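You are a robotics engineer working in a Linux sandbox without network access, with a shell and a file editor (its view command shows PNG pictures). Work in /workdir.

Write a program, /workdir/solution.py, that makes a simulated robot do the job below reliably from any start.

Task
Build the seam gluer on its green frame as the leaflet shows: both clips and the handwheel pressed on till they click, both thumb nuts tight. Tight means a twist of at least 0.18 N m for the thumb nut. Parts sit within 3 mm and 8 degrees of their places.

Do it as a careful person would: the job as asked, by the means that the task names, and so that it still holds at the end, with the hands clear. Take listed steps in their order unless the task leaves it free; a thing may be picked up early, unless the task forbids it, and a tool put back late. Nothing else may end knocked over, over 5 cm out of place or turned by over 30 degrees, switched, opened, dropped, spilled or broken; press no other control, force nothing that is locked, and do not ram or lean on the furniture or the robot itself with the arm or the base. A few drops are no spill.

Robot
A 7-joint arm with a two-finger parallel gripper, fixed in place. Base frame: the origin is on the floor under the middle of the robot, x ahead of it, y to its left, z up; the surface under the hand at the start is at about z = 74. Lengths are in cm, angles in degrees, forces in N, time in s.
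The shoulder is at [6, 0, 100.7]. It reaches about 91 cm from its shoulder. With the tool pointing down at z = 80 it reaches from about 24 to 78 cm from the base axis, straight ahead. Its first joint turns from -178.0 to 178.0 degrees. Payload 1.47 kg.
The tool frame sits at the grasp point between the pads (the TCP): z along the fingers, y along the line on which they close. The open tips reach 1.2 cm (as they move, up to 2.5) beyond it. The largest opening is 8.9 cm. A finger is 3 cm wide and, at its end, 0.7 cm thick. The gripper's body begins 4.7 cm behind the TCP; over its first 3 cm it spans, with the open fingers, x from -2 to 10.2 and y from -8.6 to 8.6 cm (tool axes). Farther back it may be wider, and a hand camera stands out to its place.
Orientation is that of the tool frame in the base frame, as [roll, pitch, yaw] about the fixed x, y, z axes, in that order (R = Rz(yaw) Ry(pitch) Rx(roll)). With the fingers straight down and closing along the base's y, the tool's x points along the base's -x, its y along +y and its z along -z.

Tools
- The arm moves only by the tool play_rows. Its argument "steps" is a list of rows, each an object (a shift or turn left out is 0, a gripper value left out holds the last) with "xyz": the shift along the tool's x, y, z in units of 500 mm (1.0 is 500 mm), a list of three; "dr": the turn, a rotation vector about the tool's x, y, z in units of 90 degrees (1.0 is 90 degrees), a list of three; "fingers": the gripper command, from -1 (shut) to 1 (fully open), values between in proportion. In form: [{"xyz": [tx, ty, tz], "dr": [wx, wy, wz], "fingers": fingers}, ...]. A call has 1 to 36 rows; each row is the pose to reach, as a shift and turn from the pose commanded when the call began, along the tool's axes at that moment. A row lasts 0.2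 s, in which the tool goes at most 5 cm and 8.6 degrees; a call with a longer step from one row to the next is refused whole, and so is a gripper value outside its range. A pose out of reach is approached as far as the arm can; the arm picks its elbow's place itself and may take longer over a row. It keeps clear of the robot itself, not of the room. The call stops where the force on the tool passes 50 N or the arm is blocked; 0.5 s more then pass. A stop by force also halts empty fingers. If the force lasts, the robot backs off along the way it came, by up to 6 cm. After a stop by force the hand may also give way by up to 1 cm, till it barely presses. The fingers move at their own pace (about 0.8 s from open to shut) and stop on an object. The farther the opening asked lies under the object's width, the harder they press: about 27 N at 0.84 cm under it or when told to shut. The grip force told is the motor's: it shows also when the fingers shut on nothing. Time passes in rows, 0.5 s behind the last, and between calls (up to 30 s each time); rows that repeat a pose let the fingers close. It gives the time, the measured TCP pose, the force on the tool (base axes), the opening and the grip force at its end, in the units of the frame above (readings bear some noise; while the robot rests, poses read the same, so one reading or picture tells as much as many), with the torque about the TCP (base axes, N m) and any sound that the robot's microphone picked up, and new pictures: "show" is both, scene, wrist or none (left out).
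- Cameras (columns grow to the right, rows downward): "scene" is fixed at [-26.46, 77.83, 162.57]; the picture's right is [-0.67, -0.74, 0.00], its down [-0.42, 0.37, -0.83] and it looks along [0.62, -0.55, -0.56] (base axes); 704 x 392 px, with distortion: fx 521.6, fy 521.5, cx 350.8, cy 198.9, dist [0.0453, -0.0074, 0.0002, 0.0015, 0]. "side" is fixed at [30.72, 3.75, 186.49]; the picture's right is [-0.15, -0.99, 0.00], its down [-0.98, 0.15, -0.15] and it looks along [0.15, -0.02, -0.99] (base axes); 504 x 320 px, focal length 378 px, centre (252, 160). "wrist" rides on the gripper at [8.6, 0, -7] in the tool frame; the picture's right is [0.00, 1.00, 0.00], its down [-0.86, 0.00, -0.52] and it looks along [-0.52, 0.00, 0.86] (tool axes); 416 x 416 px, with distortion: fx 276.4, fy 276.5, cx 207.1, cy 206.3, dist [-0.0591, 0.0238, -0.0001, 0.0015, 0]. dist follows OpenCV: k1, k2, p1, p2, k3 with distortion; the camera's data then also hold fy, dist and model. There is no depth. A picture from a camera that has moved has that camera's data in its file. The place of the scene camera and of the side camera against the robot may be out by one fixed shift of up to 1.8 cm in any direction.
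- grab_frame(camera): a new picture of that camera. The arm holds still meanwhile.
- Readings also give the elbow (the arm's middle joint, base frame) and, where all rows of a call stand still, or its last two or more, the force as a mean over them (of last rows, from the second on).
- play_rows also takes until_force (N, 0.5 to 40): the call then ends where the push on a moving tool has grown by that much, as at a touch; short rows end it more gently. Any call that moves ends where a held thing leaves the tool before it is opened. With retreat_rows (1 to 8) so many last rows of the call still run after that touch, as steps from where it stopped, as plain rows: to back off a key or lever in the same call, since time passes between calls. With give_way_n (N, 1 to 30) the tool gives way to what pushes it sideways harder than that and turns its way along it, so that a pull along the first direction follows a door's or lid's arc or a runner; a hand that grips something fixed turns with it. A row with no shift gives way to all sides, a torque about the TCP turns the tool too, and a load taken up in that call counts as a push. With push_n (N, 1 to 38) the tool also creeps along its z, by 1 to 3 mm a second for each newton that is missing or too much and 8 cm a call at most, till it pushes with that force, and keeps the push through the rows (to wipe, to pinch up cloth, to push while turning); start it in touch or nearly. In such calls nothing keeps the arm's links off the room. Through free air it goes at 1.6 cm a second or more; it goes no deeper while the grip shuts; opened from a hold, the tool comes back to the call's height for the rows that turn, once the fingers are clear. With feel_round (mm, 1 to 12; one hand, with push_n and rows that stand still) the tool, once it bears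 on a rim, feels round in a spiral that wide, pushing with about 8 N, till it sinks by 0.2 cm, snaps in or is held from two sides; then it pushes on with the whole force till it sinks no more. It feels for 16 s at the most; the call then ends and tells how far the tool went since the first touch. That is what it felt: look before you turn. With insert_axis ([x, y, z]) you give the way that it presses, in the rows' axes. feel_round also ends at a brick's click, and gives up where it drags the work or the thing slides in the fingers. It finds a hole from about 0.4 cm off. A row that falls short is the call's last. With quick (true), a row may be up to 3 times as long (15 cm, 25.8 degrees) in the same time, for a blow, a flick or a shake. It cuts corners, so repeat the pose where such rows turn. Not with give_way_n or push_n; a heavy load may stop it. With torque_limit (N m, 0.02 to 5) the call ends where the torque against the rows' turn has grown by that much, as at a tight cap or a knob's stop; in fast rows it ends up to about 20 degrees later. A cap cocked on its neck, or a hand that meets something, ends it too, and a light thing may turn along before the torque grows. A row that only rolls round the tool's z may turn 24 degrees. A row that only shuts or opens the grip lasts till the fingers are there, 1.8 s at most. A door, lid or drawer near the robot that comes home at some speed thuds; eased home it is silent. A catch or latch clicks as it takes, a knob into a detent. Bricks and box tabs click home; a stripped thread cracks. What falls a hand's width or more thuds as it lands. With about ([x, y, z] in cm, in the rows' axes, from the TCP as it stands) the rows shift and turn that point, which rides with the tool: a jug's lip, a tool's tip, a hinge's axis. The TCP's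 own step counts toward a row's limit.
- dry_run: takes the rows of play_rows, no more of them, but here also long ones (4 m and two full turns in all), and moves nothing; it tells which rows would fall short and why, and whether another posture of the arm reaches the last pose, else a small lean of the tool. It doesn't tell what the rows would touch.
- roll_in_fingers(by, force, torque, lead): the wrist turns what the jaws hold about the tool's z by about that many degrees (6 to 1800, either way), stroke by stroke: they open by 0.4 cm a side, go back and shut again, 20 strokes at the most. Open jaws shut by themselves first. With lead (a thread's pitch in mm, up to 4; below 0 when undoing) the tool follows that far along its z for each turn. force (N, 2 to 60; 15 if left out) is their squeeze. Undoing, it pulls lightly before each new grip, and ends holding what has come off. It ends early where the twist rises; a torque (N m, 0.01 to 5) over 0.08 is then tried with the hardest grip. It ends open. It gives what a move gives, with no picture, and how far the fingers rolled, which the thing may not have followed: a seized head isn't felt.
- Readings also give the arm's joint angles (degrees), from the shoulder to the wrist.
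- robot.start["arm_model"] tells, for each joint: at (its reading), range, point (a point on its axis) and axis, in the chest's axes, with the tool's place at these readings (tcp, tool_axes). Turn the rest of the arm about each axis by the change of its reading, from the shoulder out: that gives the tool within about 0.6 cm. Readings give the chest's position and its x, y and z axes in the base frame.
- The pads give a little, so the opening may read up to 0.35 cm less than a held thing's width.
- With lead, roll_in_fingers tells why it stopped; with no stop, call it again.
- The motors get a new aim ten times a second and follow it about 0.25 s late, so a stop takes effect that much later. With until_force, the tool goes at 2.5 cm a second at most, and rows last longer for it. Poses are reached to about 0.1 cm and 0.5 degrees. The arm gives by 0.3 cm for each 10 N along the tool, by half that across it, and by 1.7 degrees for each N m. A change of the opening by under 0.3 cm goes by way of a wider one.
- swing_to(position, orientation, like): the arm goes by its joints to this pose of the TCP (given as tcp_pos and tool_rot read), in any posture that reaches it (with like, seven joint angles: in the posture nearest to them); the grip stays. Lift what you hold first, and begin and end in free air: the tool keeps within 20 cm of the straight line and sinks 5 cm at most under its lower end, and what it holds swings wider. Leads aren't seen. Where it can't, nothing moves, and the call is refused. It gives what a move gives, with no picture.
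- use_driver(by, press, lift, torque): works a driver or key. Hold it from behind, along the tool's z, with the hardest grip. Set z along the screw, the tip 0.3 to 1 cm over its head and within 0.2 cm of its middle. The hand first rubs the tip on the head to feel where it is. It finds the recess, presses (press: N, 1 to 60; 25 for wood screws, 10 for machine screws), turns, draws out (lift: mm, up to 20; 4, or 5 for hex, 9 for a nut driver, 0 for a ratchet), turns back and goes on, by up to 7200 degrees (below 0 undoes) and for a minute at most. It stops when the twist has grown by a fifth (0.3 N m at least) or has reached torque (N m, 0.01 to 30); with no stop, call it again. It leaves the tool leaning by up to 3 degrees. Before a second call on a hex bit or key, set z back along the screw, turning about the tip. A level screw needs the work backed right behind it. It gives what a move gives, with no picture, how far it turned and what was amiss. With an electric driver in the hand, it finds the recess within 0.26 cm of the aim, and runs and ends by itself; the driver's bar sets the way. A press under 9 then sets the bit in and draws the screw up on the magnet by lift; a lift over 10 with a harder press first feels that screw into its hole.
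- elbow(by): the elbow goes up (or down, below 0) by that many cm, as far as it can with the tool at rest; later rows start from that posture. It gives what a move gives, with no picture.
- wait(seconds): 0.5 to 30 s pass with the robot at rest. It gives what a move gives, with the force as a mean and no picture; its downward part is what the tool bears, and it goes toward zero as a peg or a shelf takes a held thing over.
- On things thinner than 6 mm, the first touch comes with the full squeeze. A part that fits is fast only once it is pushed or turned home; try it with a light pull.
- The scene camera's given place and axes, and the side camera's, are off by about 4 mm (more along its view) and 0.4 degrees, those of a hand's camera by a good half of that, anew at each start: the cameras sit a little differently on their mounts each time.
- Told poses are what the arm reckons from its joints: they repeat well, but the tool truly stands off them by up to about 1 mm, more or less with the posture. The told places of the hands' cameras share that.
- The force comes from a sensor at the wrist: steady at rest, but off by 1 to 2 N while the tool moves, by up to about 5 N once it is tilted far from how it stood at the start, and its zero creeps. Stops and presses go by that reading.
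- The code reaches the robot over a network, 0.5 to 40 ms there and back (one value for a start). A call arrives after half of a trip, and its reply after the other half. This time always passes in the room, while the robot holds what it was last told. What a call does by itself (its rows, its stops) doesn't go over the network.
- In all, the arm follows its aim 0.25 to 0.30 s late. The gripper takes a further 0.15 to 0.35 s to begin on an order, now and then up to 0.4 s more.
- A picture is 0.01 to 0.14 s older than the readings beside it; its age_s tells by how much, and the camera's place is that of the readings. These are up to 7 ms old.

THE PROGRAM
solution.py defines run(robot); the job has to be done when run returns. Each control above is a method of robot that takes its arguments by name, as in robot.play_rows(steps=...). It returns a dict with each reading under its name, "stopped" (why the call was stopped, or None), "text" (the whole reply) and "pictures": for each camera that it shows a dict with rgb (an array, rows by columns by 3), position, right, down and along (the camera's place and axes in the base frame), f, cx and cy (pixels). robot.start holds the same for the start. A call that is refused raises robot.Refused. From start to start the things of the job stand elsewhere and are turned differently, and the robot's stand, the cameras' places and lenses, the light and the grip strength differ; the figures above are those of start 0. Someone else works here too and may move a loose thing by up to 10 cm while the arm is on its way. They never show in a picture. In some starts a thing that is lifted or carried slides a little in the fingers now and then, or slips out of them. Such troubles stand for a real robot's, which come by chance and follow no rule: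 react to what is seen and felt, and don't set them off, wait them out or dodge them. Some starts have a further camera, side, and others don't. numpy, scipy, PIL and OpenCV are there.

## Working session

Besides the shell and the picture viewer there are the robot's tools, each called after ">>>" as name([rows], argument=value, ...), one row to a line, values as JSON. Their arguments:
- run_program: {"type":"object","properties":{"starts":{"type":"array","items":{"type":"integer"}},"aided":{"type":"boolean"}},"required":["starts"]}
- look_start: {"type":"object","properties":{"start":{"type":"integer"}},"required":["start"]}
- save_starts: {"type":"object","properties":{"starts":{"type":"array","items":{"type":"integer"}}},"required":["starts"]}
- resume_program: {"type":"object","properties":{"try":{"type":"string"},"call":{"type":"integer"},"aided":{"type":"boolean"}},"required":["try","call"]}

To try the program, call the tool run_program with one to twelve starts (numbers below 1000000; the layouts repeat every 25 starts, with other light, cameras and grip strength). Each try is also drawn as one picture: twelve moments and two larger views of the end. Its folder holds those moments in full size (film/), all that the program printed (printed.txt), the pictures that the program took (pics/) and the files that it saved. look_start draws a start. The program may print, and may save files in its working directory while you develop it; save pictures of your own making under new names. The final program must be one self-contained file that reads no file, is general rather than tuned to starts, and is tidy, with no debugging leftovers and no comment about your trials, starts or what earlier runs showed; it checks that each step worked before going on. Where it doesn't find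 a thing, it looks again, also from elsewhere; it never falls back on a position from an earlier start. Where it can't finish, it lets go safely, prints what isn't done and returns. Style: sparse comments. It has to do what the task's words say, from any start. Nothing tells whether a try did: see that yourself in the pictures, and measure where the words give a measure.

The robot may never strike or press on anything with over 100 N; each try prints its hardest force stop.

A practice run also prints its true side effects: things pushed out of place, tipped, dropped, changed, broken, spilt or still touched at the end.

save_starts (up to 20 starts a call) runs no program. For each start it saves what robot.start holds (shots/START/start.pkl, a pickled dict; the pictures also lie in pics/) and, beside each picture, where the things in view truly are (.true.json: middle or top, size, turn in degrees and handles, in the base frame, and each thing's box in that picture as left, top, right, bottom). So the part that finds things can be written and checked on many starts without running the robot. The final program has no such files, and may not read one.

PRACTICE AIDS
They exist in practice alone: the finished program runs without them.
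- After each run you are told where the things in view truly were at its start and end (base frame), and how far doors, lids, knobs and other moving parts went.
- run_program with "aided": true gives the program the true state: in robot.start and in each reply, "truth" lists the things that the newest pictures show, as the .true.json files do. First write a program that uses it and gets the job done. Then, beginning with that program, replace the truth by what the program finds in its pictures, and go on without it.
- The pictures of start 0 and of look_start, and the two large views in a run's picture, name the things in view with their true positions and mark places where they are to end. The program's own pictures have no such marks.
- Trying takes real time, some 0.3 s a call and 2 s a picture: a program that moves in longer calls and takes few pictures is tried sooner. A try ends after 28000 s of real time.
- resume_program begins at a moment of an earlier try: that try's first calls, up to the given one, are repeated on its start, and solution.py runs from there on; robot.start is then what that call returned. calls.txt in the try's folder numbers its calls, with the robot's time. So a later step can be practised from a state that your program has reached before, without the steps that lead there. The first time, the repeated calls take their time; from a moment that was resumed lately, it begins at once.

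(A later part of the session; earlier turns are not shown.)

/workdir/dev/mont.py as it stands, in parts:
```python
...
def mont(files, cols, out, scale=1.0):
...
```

View /workdir/out/m.png

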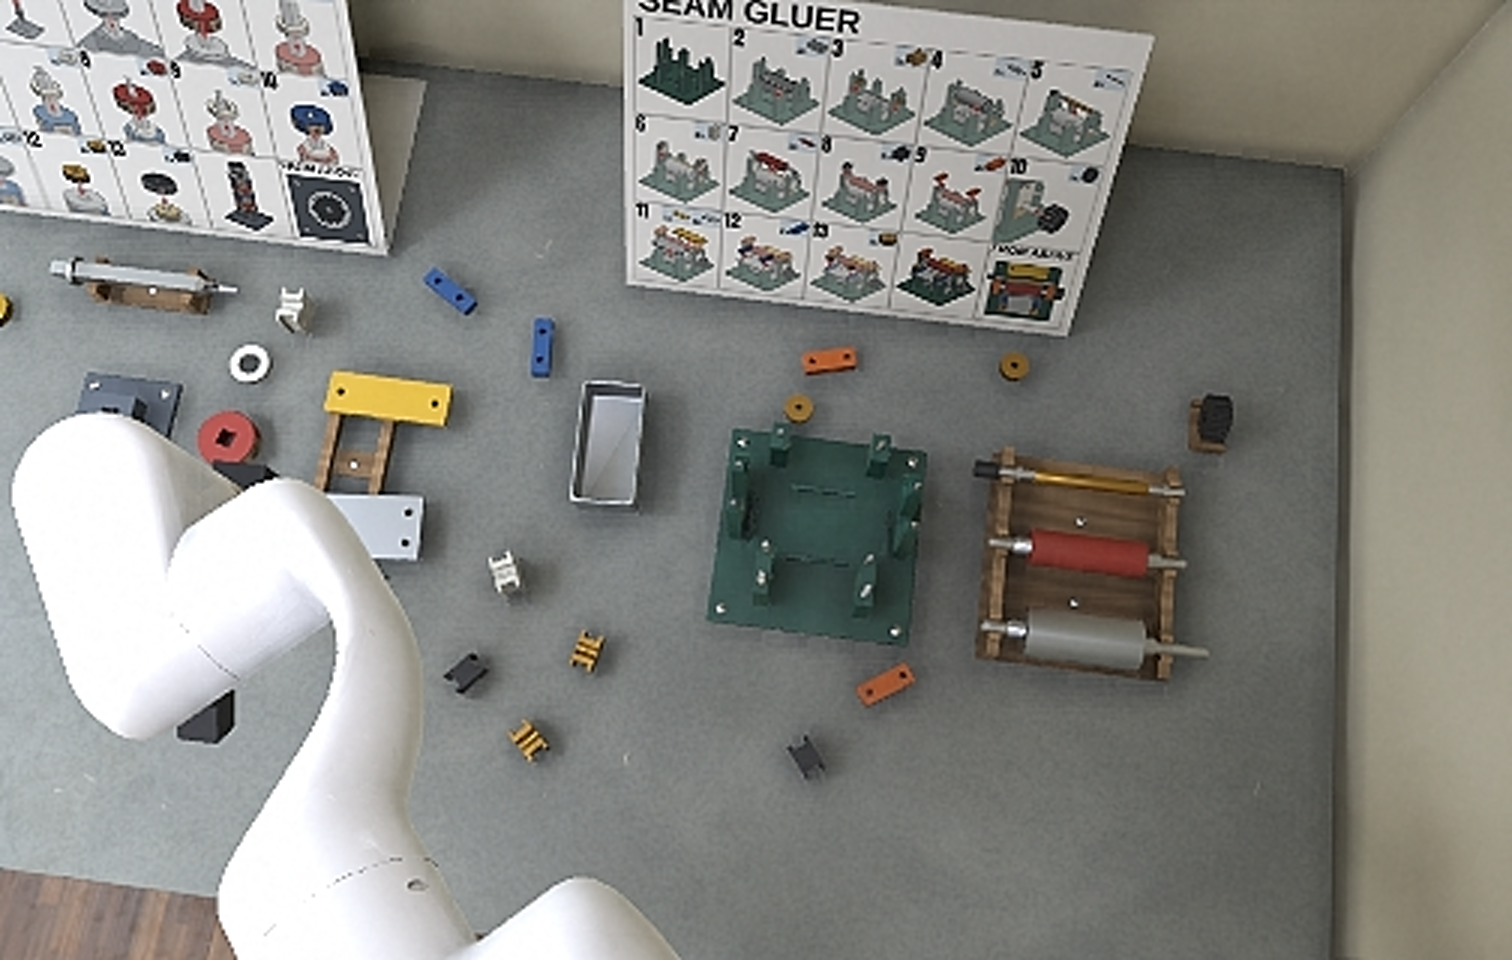

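```bash
cd /workdir; cat > dev/geo.py <<'E'
import numpy as np, cv2, pickle
def cam_K(p): return np.array([[p['f'],0,p['cx']],[0,p.get('fy',p['f']),p['cy']],[0,0,1.]])
def cam_R(p): return np.array([p['right'],p['down'],p['along']],float)
def ray(p,uv):
    uv=np.array(uv,float).reshape(-1,1,2)
    n=cv2.undistortPoints(uv,cam_K(p),np.array(p.get('dist',[0]*5),float)).reshape(-1,2)
    d=np.c_[n,np.ones(len(n))]@cam_R(p)
    return d/np.linalg.norm(d,axis=1)[:,None]
def onz(p,uv,z):
    d=ray(p,uv); o=np.array(p['position'],float)
    return o+d*((z-o[2])/d[:,2])[:,None]
def proj(p,X):
    X=np.array(X,float).reshape(-1,3); c=(X-p['position'])@cam_R(p).T
    return cv2.projectPoints(c,np.zeros(3),np.zeros(3),cam_K(p),np.array(p.get('dist',[0]*5),float))[0].reshape(-1,2)
def tri(obs):
    A=np.zeros((3,3));b=np.zeros(3)
    for p,uv in obs:
        d=ray(p,uv)[0];M=np.eye(3)-np.outer(d,d);A+=M;b+=M@np.array(p['position'])
    return np.linalg.solve(A,b)
def start(s): return pickle.load(open(f'/workdir/shots/{s}/start.pkl','rb'))
E
cd dev; python3 -c "
from geo import *
d=start(2)['pictures'];s=d['side'];c=d['scene']
print(onz(s,[(627/3,283/3),(1068/3,335/3)],74))
print(tri([(s,(1153/3,36/3)),(c,(1574-1408,82))]))
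print('frame',onz(s,np.array([(733,428),(927,451),(908,644),(708,623)])/3,74.8))
print('wheel',onz(s,np.array([(1215,418)])/3,77))
print('table',onz(s,np.array([(1343,168),(1332,950),(370,60),(0,867)])/3,74))
print('leaf2',onz(s,np.array([(387,253),(0,213)])/3,74))
"
```

```text
[[ 79.63716247  19.06225897  74.        ]
 [ 79.73230818 -23.34932124  74.        ]]
[ 94.01240386 -22.78844194 101.26756809]
frame [[ 66.2356367    6.97507815  74.8       ]
 [ 66.32552843 -11.06037738  74.8       ]
 [ 48.34939433 -11.07613829  74.8       ]
 [ 47.93505098   6.77574038  74.8       ]]
wheel [[ 72.12606575 -36.56917294  77.        ]]
table [[100.75425085 -49.05044954  74.        ]
 [ 27.33312328 -49.11268029  74.        ]
 [100.31512987  48.50479348  74.        ]
 [ 19.49923799  64.00745765  74.        ]]
leaf2 [[79.75995053 42.57471697 74.        ]
 [79.08914042 80.88269915 74.        ]]
```

```bash
cd /workdir; cat > dev/xlib.py <<'E'
import numpy as np, cv2, pickle, time
from scipy.spatial.transform import Rotation as Rot, Slerp
def rpy(r): return Rot.from_euler('xyz', r, degrees=True).as_matrix()
def Rz(a): return Rot.from_euler('z', a, degrees=True).as_matrix()
def Ry(a): return Rot.from_euler('y', a, degrees=True).as_matrix()
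def Rx(a): return Rot.from_euler('x', a, degrees=True).as_matrix()
DOWN = np.diag([-1., 1., -1.])
def tool(yaw=0, pitch=0, roll=0): return Rz(yaw) @ Ry(-pitch) @ Rx(roll) @ DOWN
CAM = np.array([8.6, 0, -7.]); CAMZ = np.array([-0.518, 0, 0.8553])
class X:
    def __init__(s, robot):
        s.r = robot; s.last = robot.start; s.sync(); s.shots = []
    def sync(s):
        s.p = np.array(s.last['tcp_pos'], float); s.R = rpy(s.last['tool_rot'])
    def go(s, p=None, R=None, f=None, v=4.5, w=8., hold=0, **kw):
        p = s.p if p is None else np.array(p, float); R = s.R if R is None else R
        rv = Rot.from_matrix(s.R.T @ R).as_rotvec()
        n = max(1, int(np.ceil(max(np.linalg.norm(p - s.p) / v, np.degrees(np.linalg.norm(rv)) / w))))
        P = [(s.p + (p - s.p) * k / n, s.R @ Rot.from_rotvec(rv * k / n).as_matrix()) for k in range(1, n + 1)]
        P += [P[-1]] * hold
        for i in range(0, len(P), 36):
            rows = []
            for q, Q in P[i:i + 36]:
                row = dict(xyz=(s.R.T @ (q - s.p) / 50).tolist(), dr=(Rot.from_matrix(s.R.T @ Q).as_rotvec() / (np.pi / 2)).tolist())
                if f is not None: row['fingers'] = f
                rows.append(row)
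            s.last = s.r.play_rows(steps=rows, **kw)
            s.p, s.R = q, Q
            if s.last['stopped']:
                print('STOP', s.last['stopped']); s.sync(); break
        e = np.array(s.last['tcp_pos']) - s.p
        if np.linalg.norm(e) > 0.5: print('OFF', e, s.last['text']); 
        return s.last
    def shot(s, name, cam='wrist'):
        r = s.r.grab_frame(camera=cam); pic = dict(r['pictures'][cam])
        pic['name'] = name; pic['tcp'] = s.last['tcp_pos']; pic['rot'] = s.last['tool_rot']; pic['truth'] = r.get('truth'); pic['q'] = s.last['joint angles']
        s.shots.append(pic); return pic
    def look(s, name, target, dist, yaw=0, pitch=0, roll=0):
        R = tool(yaw, pitch, roll)
        c = np.array(target) - dist * (R @ CAMZ)
        s.go(c - R @ CAM, R)
        print(name, s.last['tcp_pos'], s.last['joint angles'])
        return s.shot(name)
    def save(s, fn): pickle.dump(s.shots, open(fn, 'wb'))
E
cat > dev/e1.py <<'E'
def run(robot):
    x = X(robot)
    r = x.go([50, 10, 112], tool())
    print(r['text']); print(r.keys())
    b = np.array([79.7, 0, 74]); up = np.array([np.sin(np.radians(27)), 0, np.cos(np.radians(27))])
    x.look('all', b + 15 * up + [0, -2, 0], 36, 0, 28)
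    for h, pitch, d in ((21.5, 30, 18), (13, 24, 18), (5, 12, 19)):
        for y in ((14, 6, -2, -10, -18) if h != 13 else (-18, -10, -2, 6, 14)):
            x.look(f'leaf{h}_{y}', b + h * up + [0, y, 0], d, 0, pitch)
    x.go(x.p + [-8, 0, 10])
    x.save('shots.pkl')
E
cat dev/xlib.py dev/e1.py > solution.py
```

```text
(no output)
```

>>> run_program(starts=[2], aided=true)

```text
start 2: the program ran to its end; ended at 25 s after 34 calls; force stops 0; side effects: none; picture: runs/003_start2/film.png
truly, at the start (base frame, cm): low bronze bearing middle [43.1, 17.3, 74.9], turned -103.0 degrees; low bronze bearing middle [34.8, 21.0, 74.9], turned 139.0 degrees; tall white bearing middle [48.7, 25.2, 75.9], turned -63.0 degrees; tall white bearing middle [70.9, 49.3, 75.9], turned 91.0 degrees; black pressure block middle [36.5, -3.0, 75.0], turned -51.0 degrees; black pressure block middle [39.8, 27.4, 75.0], turned -131.0 degrees; steel paste roller middle [49.4, -26.3, 77.5], turned 0.0 degrees; red rubber roller middle [56.9, -25.2, 77.5], turned 0.0 degrees; brass metering rod middle [63.4, -24.1, 77.4], turned 0.0 degrees; paste pan middle [61.7, 18.1, 75.8], turned -177.0 degrees; feed table middle [51.5, 39.3, 75.7], turned -84.0 degrees; yellow delivery plate middle [63.7, 39.0, 75.8], turned -90.0 degrees; blue side guide middle [75.3, 35.8, 74.6], turned 148.0 degrees; blue side guide middle [70.8, 26.1, 74.6], turned 96.0 degrees; orange clip middle [72.8, -0.8, 74.7], turned 15.0 degrees; thumb nut middle [67.7, 1.5, 74.7], turned 85.0 degrees
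truly, at the end (base frame, cm): low bronze bearing middle [43.1, 17.3, 74.9], turned -103.0 degrees; low bronze bearing middle [34.8, 21.0, 74.9], turned 139.0 degrees; tall white bearing middle [48.7, 25.2, 75.9], turned -63.0 degrees; tall white bearing middle [70.9, 49.3, 75.9], turned 91.0 degrees; black pressure block middle [36.5, -3.0, 75.0], turned -51.0 degrees; black pressure block middle [39.8, 27.4, 75.0], turned -131.0 degrees; steel paste roller middle [49.4, -26.3, 77.5], turned 0.0 degrees; red rubber roller middle [56.9, -25.2, 77.5], turned 0.0 degrees; brass metering rod middle [63.4, -24.1, 77.4], turned 0.0 degrees; paste pan middle [61.7, 18.1, 75.8], turned -177.0 degrees; feed table middle [51.5, 39.3, 75.7], turned -84.0 degrees; yellow delivery plate middle [63.7, 39.0, 75.8], turned -90.0 degrees; blue side guide middle [75.3, 35.8, 74.6], turned 148.0 degrees; blue side guide middle [70.8, 26.1, 74.6], turned 96.0 degrees; orange clip middle [72.8, -0.8, 74.7], turned 15.0 degrees; thumb nut middle [67.7, 1.5, 74.7], turned 85.0 degrees
orce: 0.0
joint angles: [154.2, -79.5, -91.3, 57.0, -86.9, 84.2, -148.6]
elbow: [34.19, -7.78, 105.89]
joints allow a turn about the tool's z of: [320.0, -20.0]
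chest position: [0.01, -0.02, 100.68]
chest axes: [[1.0, 0.0, 0.0], [0.0, 1.0, -0.0001], [0.0, 0.0001, 1.0]]
leaf5_6 [78.84, 7.41, 87.22] [154.2, -79.5, -91.3, 57.0, -86.9, 84.2, -148.6]
OFF [-0.0517645   1.38       -0.04535631] time_s: 22.0
tcp_pos: [78.78, -0.62, 87.2]
tool_rot: [-179.8, 12.2, -179.9]
contact_force: [0.2, -0.2, -0.7]
ft_torque: [0.02, -0.01, -0.01]
gripper_width: 8.88
grip_force: 0.1
joint angles: [146.1, -80.9, -88.7, 59.2, -88.3, 84.8, -154.2]
elbow: [32.91, -11.78, 105.49]
joints allow a turn about the tool's z of: [330.0, -20.0]
chest position: [0.01, -0.03, 100.68]
chest axes: [[1.0, -0.0001, 0.0], [0.0001, 1.0, 0.0], [0.0, 0.0, 1.0]]
leaf5_-2 [78.78, -0.62, 87.2] [146.1, -80.9, -88.7, 59.2, -88.3, 84.8, -154.2]
OFF [-0.0817645   1.34       -0.01535631] time_s: 23.1
tcp_pos: [78.75, -8.66, 87.23]
tool_rot: [-179.9, 12.2, -180.0]
contact_force: [-0.1, 0.2, -0.3]
ft_torque: [-0.04, -0.03, -0.02]
gripper_width: 8.88
grip_force: 0.1
joint angles: [141.0, -81.0, -88.8, 56.5, -87.0, 84.3, -162.0]
elbow: [31.81, -14.1, 105.42]
joints allow a turn about the tool's z of: [340.0, -10.0]
chest position: [0.01, -0.03, 100.68]
chest axes: [[1.0, -0.0001, 0.0], [0.0001, 1.0, 0.0], [0.0, 0.0, 1.0]]
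leaf5_-10 [78.75, -8.66, 87.23] [141.0, -81.0, -88.8, 56.5, -87.0, 84.3, -162.0]
OFF [-0.1017645   1.26       -0.02535631] time_s: 24.2
tcp_pos: [78.73, -16.74, 87.22]
tool_rot: [-179.8, 12.2, -180.0]
contact_force: [0.6, -0.1, 0.1]
ft_torque: [0.0, 0.09, -0.01]
gripper_width: 8.88
grip_force: 0.0
joint angles: [139.7, -81.4, -89.2, 47.9, -85.9, 84.3, -172.1]
elbow: [31.51, -14.77, 105.2]
joints allow a turn about the tool's z of: [340.0, 0.0]
chest position: [0.01, -0.03, 100.68]
chest axes: [[1.0, -0.0001, 0.0], [0.0001, 1.0, 0.0], [0.0, 0.0, 1.0]]
leaf5_-18 [78.73, -16.74, 87.22] [139.7, -81.4, -89.2, 47.9, -85.9, 84.3, -172.1]
OFF [-0.1617645   1.35       -0.12535631] time_s: 25.3
tcp_pos: [70.67, -16.65, 97.12]
tool_rot: [-179.7, 12.4, -179.9]
contact_force: [0.0, 0.2, -0.4]
ft_torque: [-0.03, -0.01, -0.03]
gripper_width: 8.88
grip_force: 0.1
joint angles: [120.7, -73.6, -80.2, 73.6, -80.5, 91.9, -163.2]
elbow: [24.7, -21.3, 109.88]
joints allow a turn about the tool's z of: [340.0, -10.0]
chest position: [0.01, -0.03, 100.68]
chest axes: [[1.0, 0.0, 0.0], [0.0, 1.0, 0.0], [0.0, 0.0, 1.0]]
```

```bash
cd /workdir; ls runs/003_start2 runs/003_start2/* | head -70; head -80 runs/003_start2/printed.txt | cut -c1-400; cat runs/003_start2/calls.txt | cut -c1-200
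```

```text
runs/003_start2/calls.txt
runs/003_start2/film.png
runs/003_start2/printed.txt
runs/003_start2/shots.pkl
runs/003_start2/solution.py

runs/003_start2:
calls.txt
film
film.png
pics
printed.txt
shots.pkl
solution.py

runs/003_start2/film:
00_0s.png
01_0s.png
02_6s.png
03_6s.png
04_11s.png
05_11s.png
06_17s.png
07_17s.png
08_23s.png
09_23s.png
10_25s.png
11_25s.png

runs/003_start2/pics:
000_scene.json
000_scene.png
000_side.json
000_side.png
000_wrist.json
000_wrist.png
004_wrist.json
004_wrist.png
006_wrist.json
006_wrist.png
008_wrist.json
008_wrist.png
010_wrist.json
010_wrist.png
013_wrist.json
013_wrist.png
015_wrist.json
015_wrist.png
017_wrist.json
017_wrist.png
019_wrist.json
019_wrist.png
021_wrist.json
021_wrist.png
024_wrist.json
024_wrist.png
026_wrist.json
026_wrist.png
028_wrist.json
028_wrist.png
030_wrist.json
030_wrist.png
032_wrist.json
032_wrist.png
035_wrist.json
035_wrist.png
037_wrist.json
037_wrist.png
time_s: 1.8
tcp_pos: [50.04, 9.97, 112.02]
tool_rot: [179.8, -0.1, -179.9]
contact_force: [0.6, 0.0, -0.4]
ft_torque: [0.01, 0.07, 0.0]
gripper_width: 8.88
grip_force: 0.1
joint angles: [26.7, -4.5, -13.3, 96.6, -0.8, 87.8, -166.6]
elbow: [9.09, 0.19, 130.31]
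joints allow a turn about the tool's z of: [340.0, -10.0]
chest position: [0.02, -0.03, 100.68]
chest axes: [[1.0, 0.0, -0.0001], [0.0, 1.0, 0.0], [0.0001, 0.0, 1.0]]
dict_keys(['stopped', 'text', 'time_s', 'tcp_pos', 'tool_rot', 'contact_force', 'ft_torque', 'gripper_width', 'grip_force', 'joint angles', 'elbow', "joints allow a turn about the tool's z of", 'chest position', 'chest axes', 'truth', 'pictures'])
all [66.46, -1.89, 103.7] [105.4, -47.1, -84.3, 105.3, -63.2, 60.0, -144.7]
leaf21.5_14 [84.55, 14.25, 100.09] [169.5, -65.0, -111.8, 42.6, -72.3, 68.6, -149.6]
leaf21.5_6 [84.64, 6.07, 100.03] [157.6, -63.6, -109.1, 50.9, -71.1, 66.0, -152.8]
leaf21.5_-2 [84.64, -2.04, 99.97] [149.4, -64.3, -107.0, 52.5, -69.8, 64.9, -159.2]
leaf21.5_-10 [84.69, -9.97, 99.94] [145.3, -66.4, -105.6, 47.9, -68.4, 65.6, -167.9]
OFF [-0.12609335  1.3        -0.13526994] time_s: 12.5
tcp_pos: [84.51, -16.7, 99.93]
tool_rot: [180.0, 30.2, 179.8]
contact_force: [0.2, 0.0, 0.1]
ft_torque: [-0.02, 0.02, -0.04]
gripper_width: 8.88
grip_force: 0.1
joint angles: [144.2, -76.0, -84.2, 39.3, -88.0, 74.3, -175.0]
elbow: [32.01, -12.3, 108.31]
out of reach, approached as far as the arm can: row 2 (row 2: joint 7 at its end (1 is at the shoulder); short by 1.3 cm and 0.0 degrees)
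joints allow a turn about the tool's z of: [350.0, 0.0]
chest position: [0.01, -0.03, 100.68]
chest axes: [[1.0, -0.0001, 0.0], [0.0001, 1.0, 0.0], [0.0, 0.0, 1.0]]
leaf21.5_-18 [84.51, -16.7, 99.93] [144.2, -76.0, -84.2, 39.3, -88.0, 74.3, -175.0]
OFF [-0.07575277  1.27       -0.11818702] time_s: 13.5
tcp_pos: [81.45, -16.73, 92.84]
tool_rot: [-179.9, 24.4, 180.0]
contact_force: [0.0, 0.3, -0.2]
ft_torque: [-0.05, -0.02, -0.05]
gripper_width: 8.88
grip_force: 0.0
joint angles: [134.4, -79.7, -86.6, 55.6, -88.0, 74.6, -168.9]
elbow: [29.91, -16.9, 106.22]
joints allow a turn about the tool's z of: [340.0, 0.0]
chest position: [0.01, -0.03, 100.68]
chest axes: [[1.0, 0.0, 0.0], [0.0, 1.0, 0.0], [0.0, 0.0, 1.0]]
leaf13_-18 [81.45, -16.73, 92.84] [134.4, -79.7, -86.6, 55.6, -88.0, 74.6, -168.9]
OFF [-0.09575277  1.28       -0.04818702] time_s: 14.4
tcp_pos: [81.43, -8.72, 92.91]
tool_rot: [-179.9, 24.3, 179.9]
contact_force: [0.1, -0.1, -0.1]
ft_torque: [-0.01, 0.0, -0.04]
gripper_width: 8.88
grip_force: 0.0
joint angles: [136.7, -79.0, -86.6, 62.7, -90.3, 75.2, -159.1]
elbow: [30.52, -15.91, 106.59]
joints allow a turn about the tool's z of: [330.0, -10.0]
chest position: [0.01, -0.04, 100.68]
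chest axes: [[1.0, 0.0, 0.0], [0.0, 1.0, 0.0], [0.0, 0.0, 1.0]]
leaf13_-10 [81.43, -8.72, 92.91] [136.7, -79.0, -86.6, 62.7, -90.3, 75.2, -159.1]
OFF [-0.01575277  1.12       -0.07818702] time_s: 16.1
tcp_pos: [81.51, -0.88, 92.88]
tool_rot: [180.0, 24.3, 180.0]
contact_force: [0.1, -0.2, -0.4]
ft_torque: [0.02, -0.01, -0.01]
gripper_width: 8.88
grip_force: 0.2
joint angles: [142.0, -77.5, -88.4, 64.8, -90.7, 75.3, -151.5]
elbow: [31.81, -13.51, 107.21]
joints allow a turn about the tool's z of: [320.0, -20.0]
chest position: [0.01, -0.03, 100.68]
chest axes: [[1.0, 0.0, 0.0], [0.0, 1.0, 0.0], [0.0, 0.0, 1.0]]
leaf13_-2 [81.51, -0.88, 92.88] [142.0, -77.5, -88.4, 64.8, -90.7, 75.3, -151.5]
OFF [-0.04575277  1.17       -0.07818702] time_s: 17.2
tcp_pos: [81.48, 7.17, 92.88]
tool_rot: [-179.9, 24.2, 180.0]
contact_force: [-0.2, 0.3, -0.6]
ft_torque: [-0.04, -0.06, -0.05]
gripper_width: 8.88
grip_force: 0.1
joint angles: [149.9, -76.2, -90.3, 63.2, -91.2, 75.8, -145.2]
elbow: [33.3, -9.7, 107.68]
1 1.8 s play_rows
2 5.5 s play_rows
3 5.5 s grab_frame
4 7.4 s play_rows
5 7.4 s grab_frame
6 9.1 s play_rows
7 9.1 s grab_frame
8 10.2 s play_rows
9 10.2 s grab_frame
10 11.3 s play_rows
11 11.3 s grab_frame
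12 12.5 s play_rows
13 12.6 s grab_frame
14 13.5 s play_rows
15 13.5 s grab_frame
16 14.4 s play_rows
17 14.4 s grab_frame
18 16.1 s play_rows
19 16.1 s grab_frame
20 17.2 s play_rows
21 17.2 s grab_frame
22 18.2 s play_rows
23 18.3 s grab_frame
24 20.0 s play_rows
25 20.0 s grab_frame
26 20.9 s play_rows
27 20.9 s grab_frame
28 22.0 s play_rows
29 22.0 s grab_frame
30 23.1 s play_rows
31 23.1 s grab_frame
32 24.2 s play_rows
33 24.2 s grab_frame
34 25.3 s play_rows
```

View /workdir/runs/003_start2/film.png

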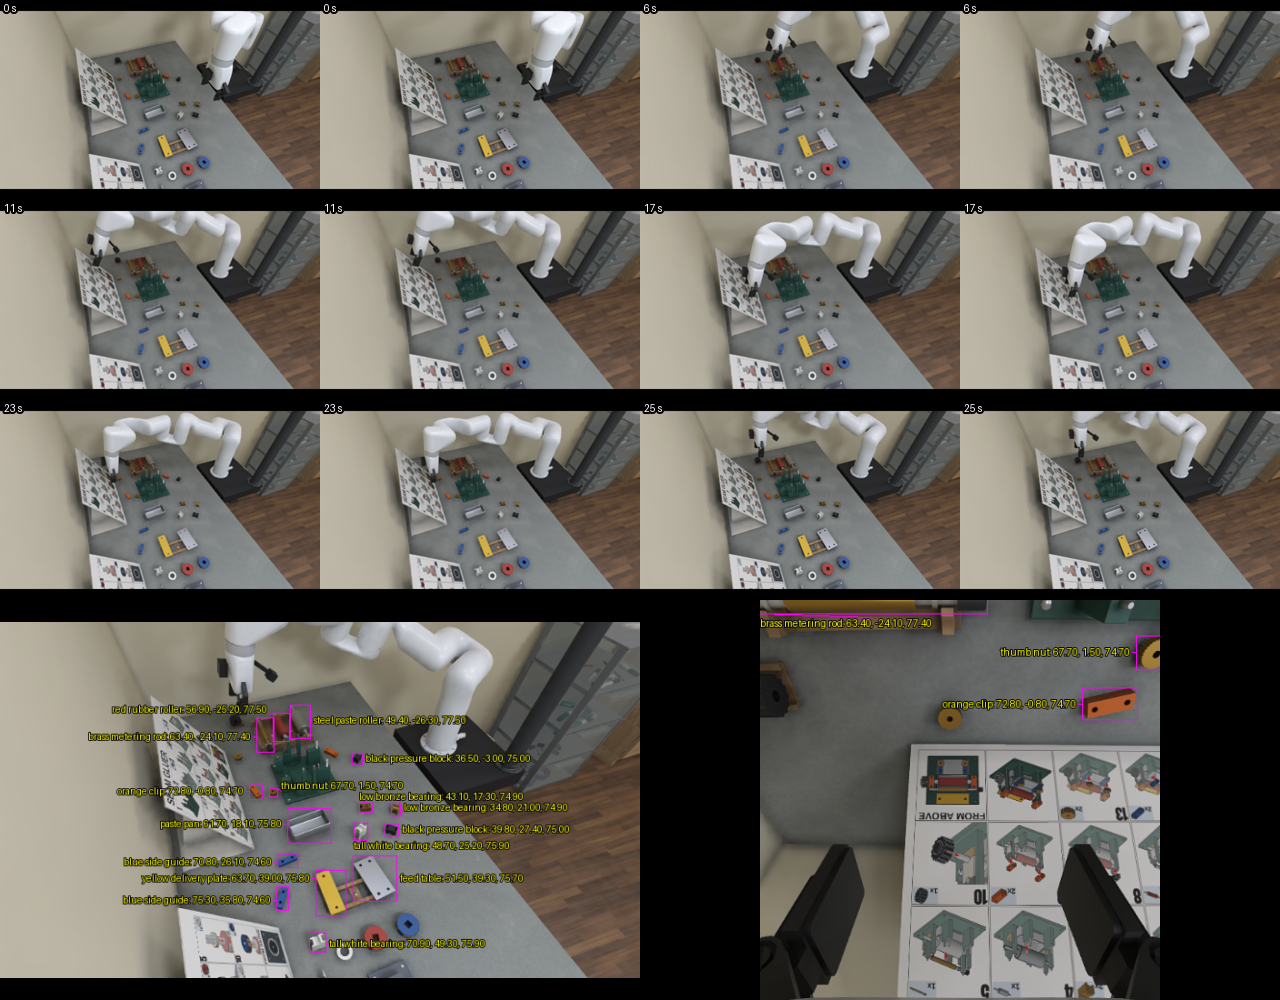

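```bash
cd /workdir/dev; python3 -c "
from geo import *; from mont import mont
S=pickle.load(open('../runs/003_start2/shots.pkl','rb'))
I={s['name']:cv2.rotate(s['rgb'][:,:,::-1].copy(),cv2.ROTATE_180) for s in S}
print(list(I))
mont([I['leaf21.5_%d'%y][60:360,50:366] for y in (14,6,-2,-10,-18)],3,'../out/m.png',2)
mont([I['leaf13_%d'%y][60:360,50:366] for y in (14,6,-2,-10,-18)],3,'../out/m2.png',2)
mont([I['leaf5_%d'%y][60:360,50:366] for y in (14,6,-2,-10,-18)],3,'../out/m3.png',2)
"
```

```text
['all', 'leaf21.5_14', 'leaf21.5_6', 'leaf21.5_-2', 'leaf21.5_-10', 'leaf21.5_-18', 'leaf13_-18', 'leaf13_-10', 'leaf13_-2', 'leaf13_6', 'leaf13_14', 'leaf5_14', 'leaf5_6', 'leaf5_-2', 'leaf5_-10', 'leaf5_-18']
```

View /workdir/out/m.png

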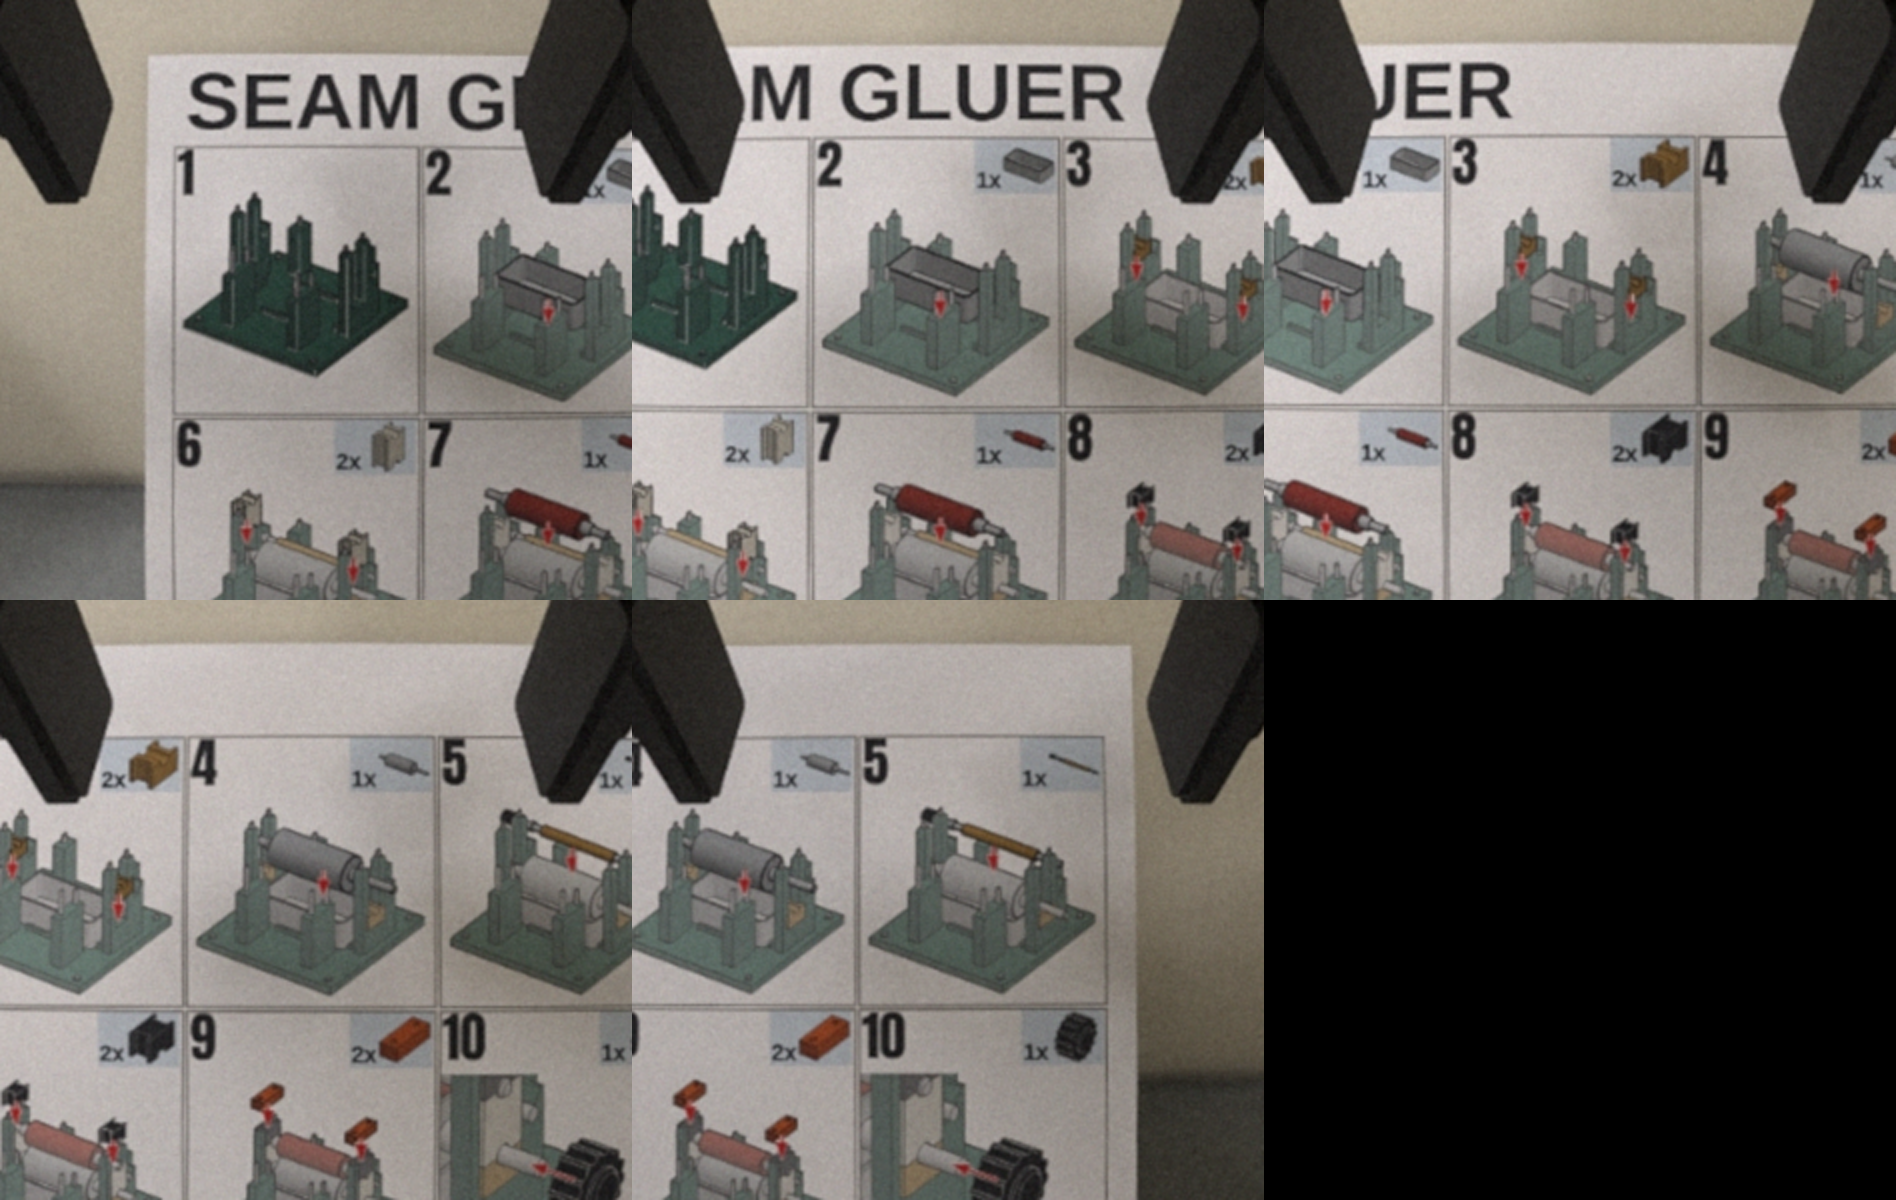

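View /workdir/out/m2.png

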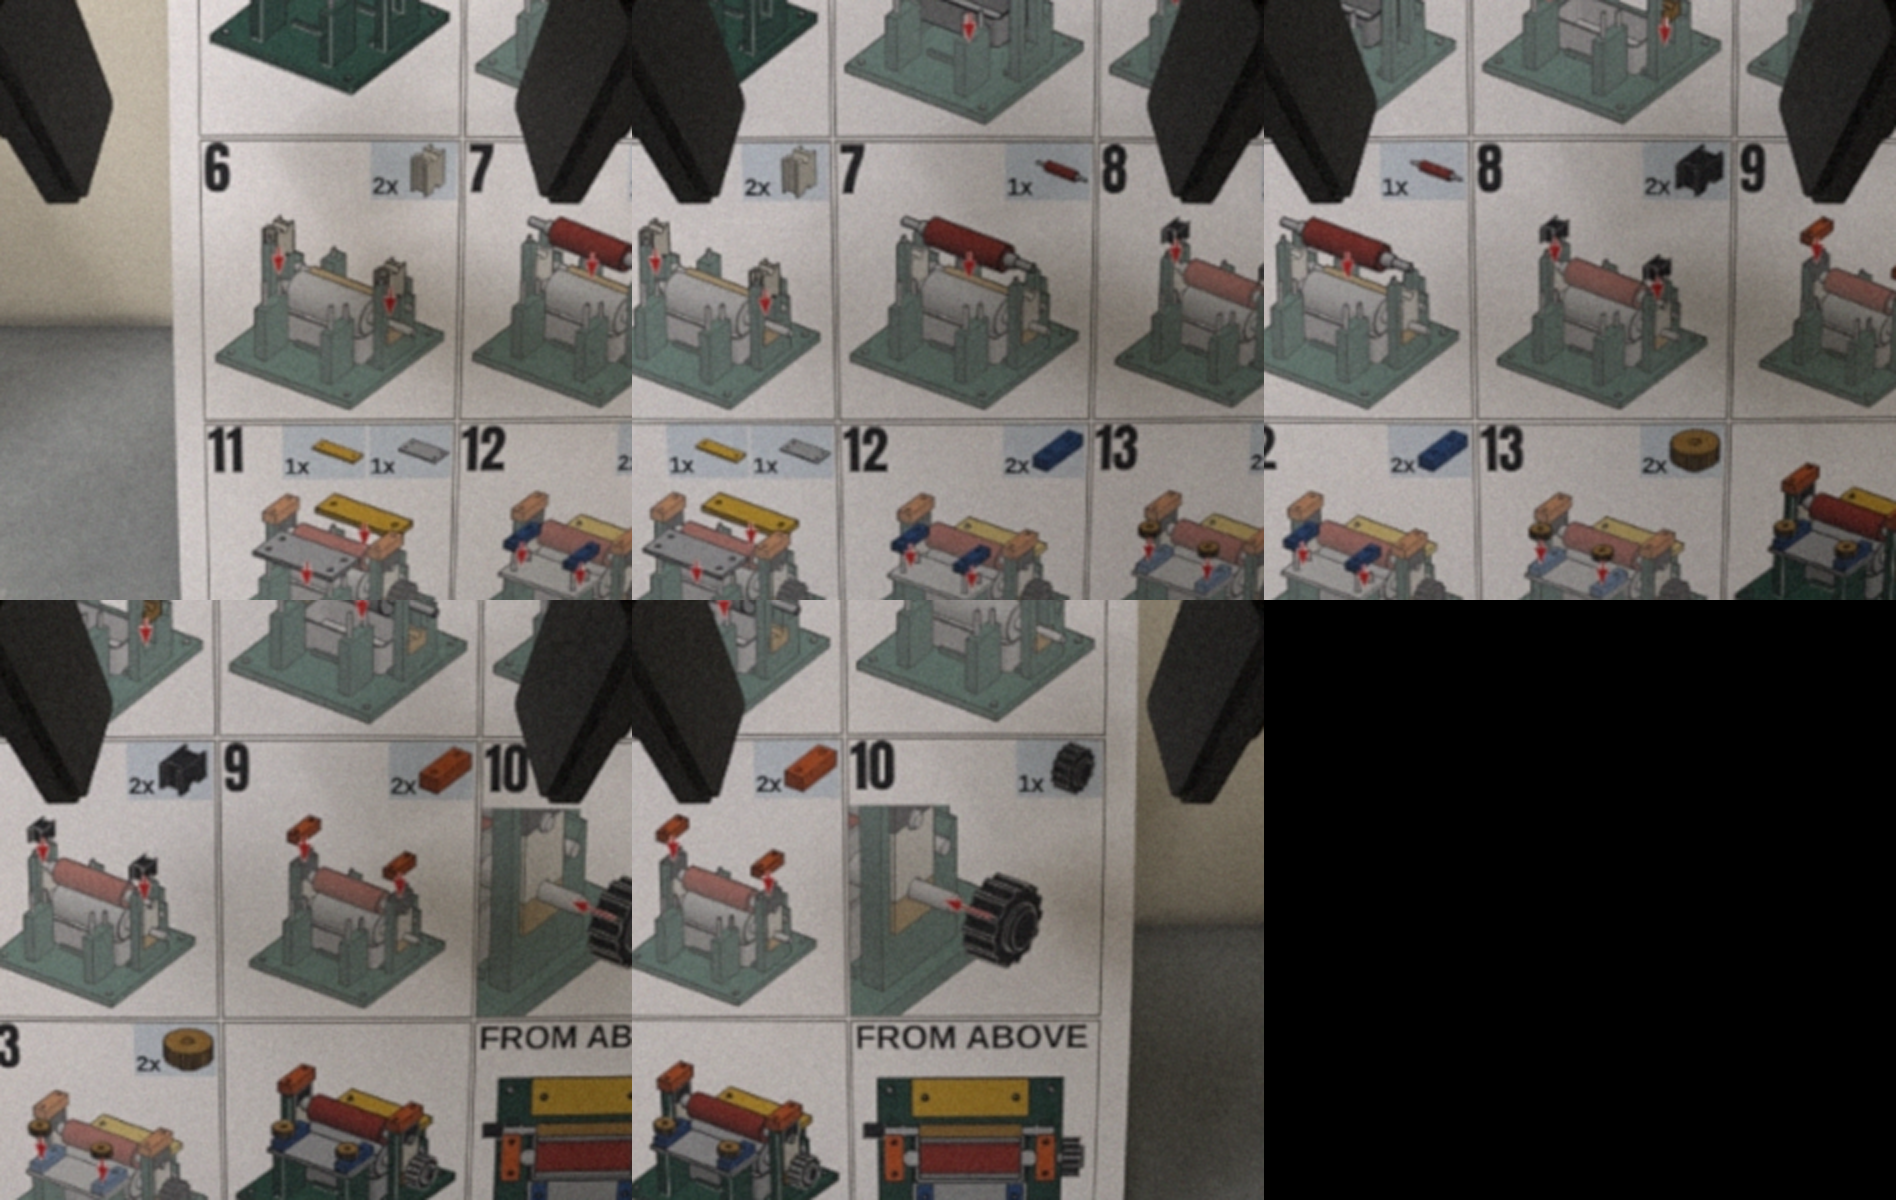

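View /workdir/out/m3.png

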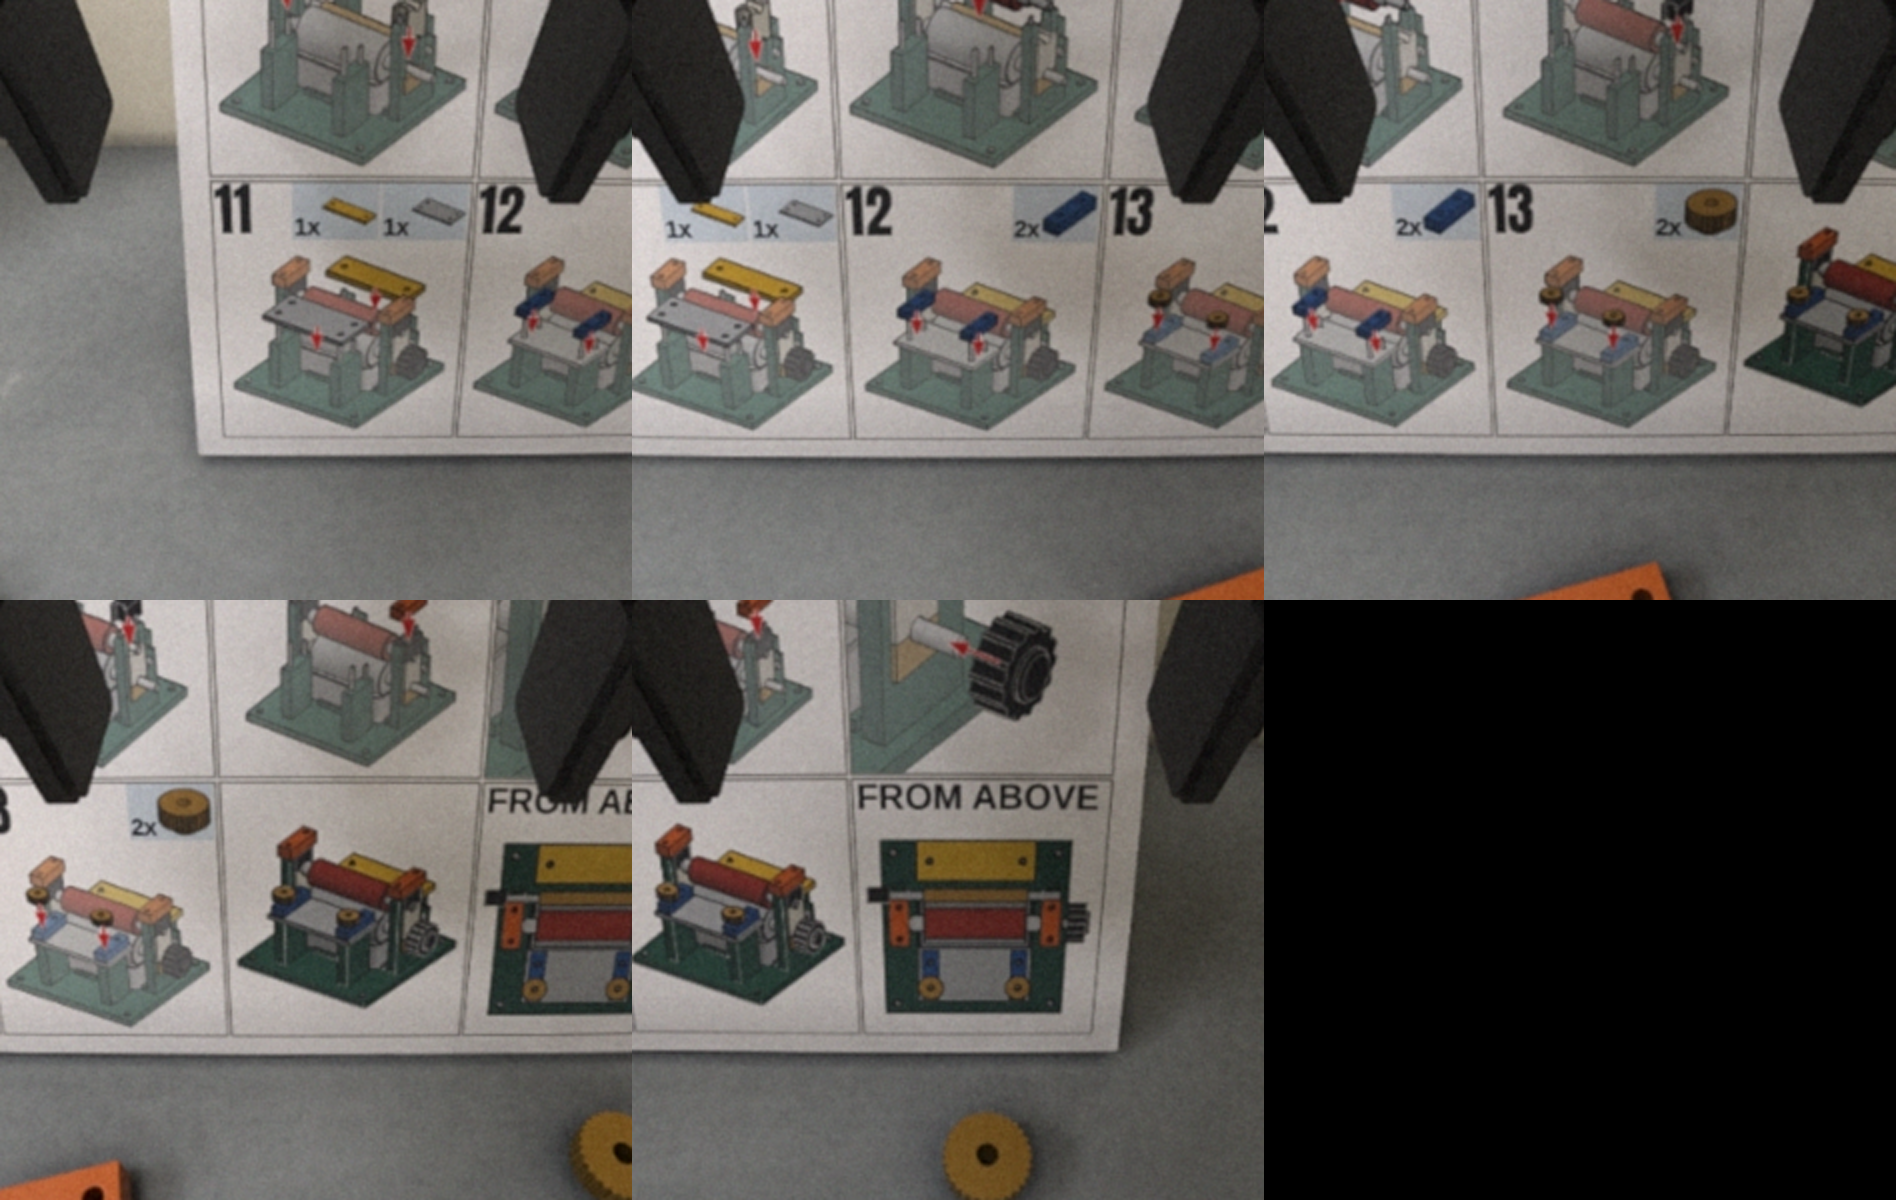

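```bash
cd /workdir; cat >> dev/xlib.py <<'E'
    def spin(s, yaw_by):
        n = int(np.ceil(abs(yaw_by) / 120))
        for k in range(n): s.go(R=Rz(yaw_by / n) @ s.R)
E
python3 - <<'E'
s=open('/workdir/dev/xlib.py').read()
s=s.replace("if s.last['stopped']:\n                print('STOP', s.last['stopped']); s.sync(); break","if s.last['stopped'] or 'out of reach' in s.last['text']:\n                print('STOP', s.last['text']); s.sync(); break")
open('/workdir/dev/xlib.py','w').write(s)
E
cat > dev/e2.py <<'E'
def run(robot):
    x = X(robot)
    x.go([50, 0, 112], tool())
    r = robot.swing_to(position=[50, 0, 112], orientation=[180, 0, 90], like=[0, 0, 0, 97, 0, 88, -90])
    print(r['text']); x.last = r; x.sync()
    F = np.array([57.2, -2.1, 79])
    def ring(yaws):
        for yaw in yaws:
            x.go([x.p[0], x.p[1], 100])
            x.go([55, -2, 100], tool(yaw))
            x.look(f'F_{yaw}_0', F, 26, yaw, 0)
            if yaw % 90 == 0:
                x.look(f'F_{yaw}_top', F, 25, yaw, -31)
                x.look(f'F_{yaw}_0b', F, 30, yaw, 0)
            if yaw in (-90, -45, 45, 90, 135, 225):
                x.look(f'F_{yaw}_low', F, 25, yaw, 25)
    ring([-90, -45, -90, 225, 180, 135, 90, 45])
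    x.go([x.p[0], x.p[1], 100])
    x.go([55, -2, 100], tool(90))
    things = dict(bronze=(43.1, 17.3, 74.9, -103), white=(48.7, 25.2, 75.9, -63), black=(36.5, -3, 75, -51), clip=(41.6, -10.5, 74.7, 0), nut=(67.7, 1.5, 74.7, 0))
    for k in ('bronze', 'white', 'black', 'clip'):
        t = things[k]
        for yaw in (60, 105, 150, 195, 240, 285):
            x.go(t[:3] + np.array([0, 0, 14]), tool(yaw) if yaw != 60 else x.R)
            if yaw == 60: x.go(R=tool(170)); x.go(R=tool(60))
            x.look(f'{k}_{yaw}', t[:3], 16.5, yaw, 0)
        x.go(x.p + [0, 0, 10])
        x.go(R=tool(180))
        x.look(f'{k}_top', t[:3], 15.5, 180, -31)
        x.go(x.p + [0, 0, 10], tool(180))
    x.save('shots.pkl')
E
cat dev/xlib.py dev/e2.py > solution.py; cd dev; python3 -c "
from geo import *
d=start(2)['pictures'];s=d['side'];c=d['scene']
print(onz(s,[(886/3,684/3)],75))"
```

```text
[[44.56585443 -9.48607283 75.        ]]
```

```bash
cd /workdir; sed -i 's/clip=(41.6, -10.5/clip=(44.5, -9.5/' dev/e2.py; sed -i 's/for yaw in (60, 105, 150, 195, 240, 285):/for yaw in ((60, 105, 150, 195, 240, 285) if k != "clip" else (60, 105, 240, 285)):/; s/            x.look(f.{k}_{yaw}., t\[:3\], 16.5, yaw, 0)/            x.look(f"{k}_{yaw}", t[:3], 16.5 if k != "clip" else 21, yaw, 0)/; s/t\[:3\], 15.5, 180, -31/t[:3], 15.5 if k != "clip" else 22, 180, -31/; s/np.array(\[0, 0, 14\])/np.array([0, 0, 20])/' dev/e2.py; cat dev/xlib.py dev/e2.py > solution.py; tail -14 solution.py
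```

```text
    x.go([x.p[0], x.p[1], 100])
    x.go([55, -2, 100], tool(90))
    things = dict(bronze=(43.1, 17.3, 74.9, -103), white=(48.7, 25.2, 75.9, -63), black=(36.5, -3, 75, -51), clip=(44.5, -9.5, 74.7, 0), nut=(67.7, 1.5, 74.7, 0))
    for k in ('bronze', 'white', 'black', 'clip'):
        t = things[k]
        for yaw in ((60, 105, 150, 195, 240, 285) if k != "clip" else (60, 105, 240, 285)):
            x.go(t[:3] + np.array([0, 0, 20]), tool(yaw) if yaw != 60 else x.R)
            if yaw == 60: x.go(R=tool(170)); x.go(R=tool(60))
            x.look(f"{k}_{yaw}", t[:3], 16.5 if k != "clip" else 21, yaw, 0)
        x.go(x.p + [0, 0, 10])
        x.go(R=tool(180))
        x.look(f'{k}_top', t[:3], 15.5 if k != "clip" else 22, 180, -31)
        x.go(x.p + [0, 0, 10], tool(180))
    x.save('shots.pkl')
```

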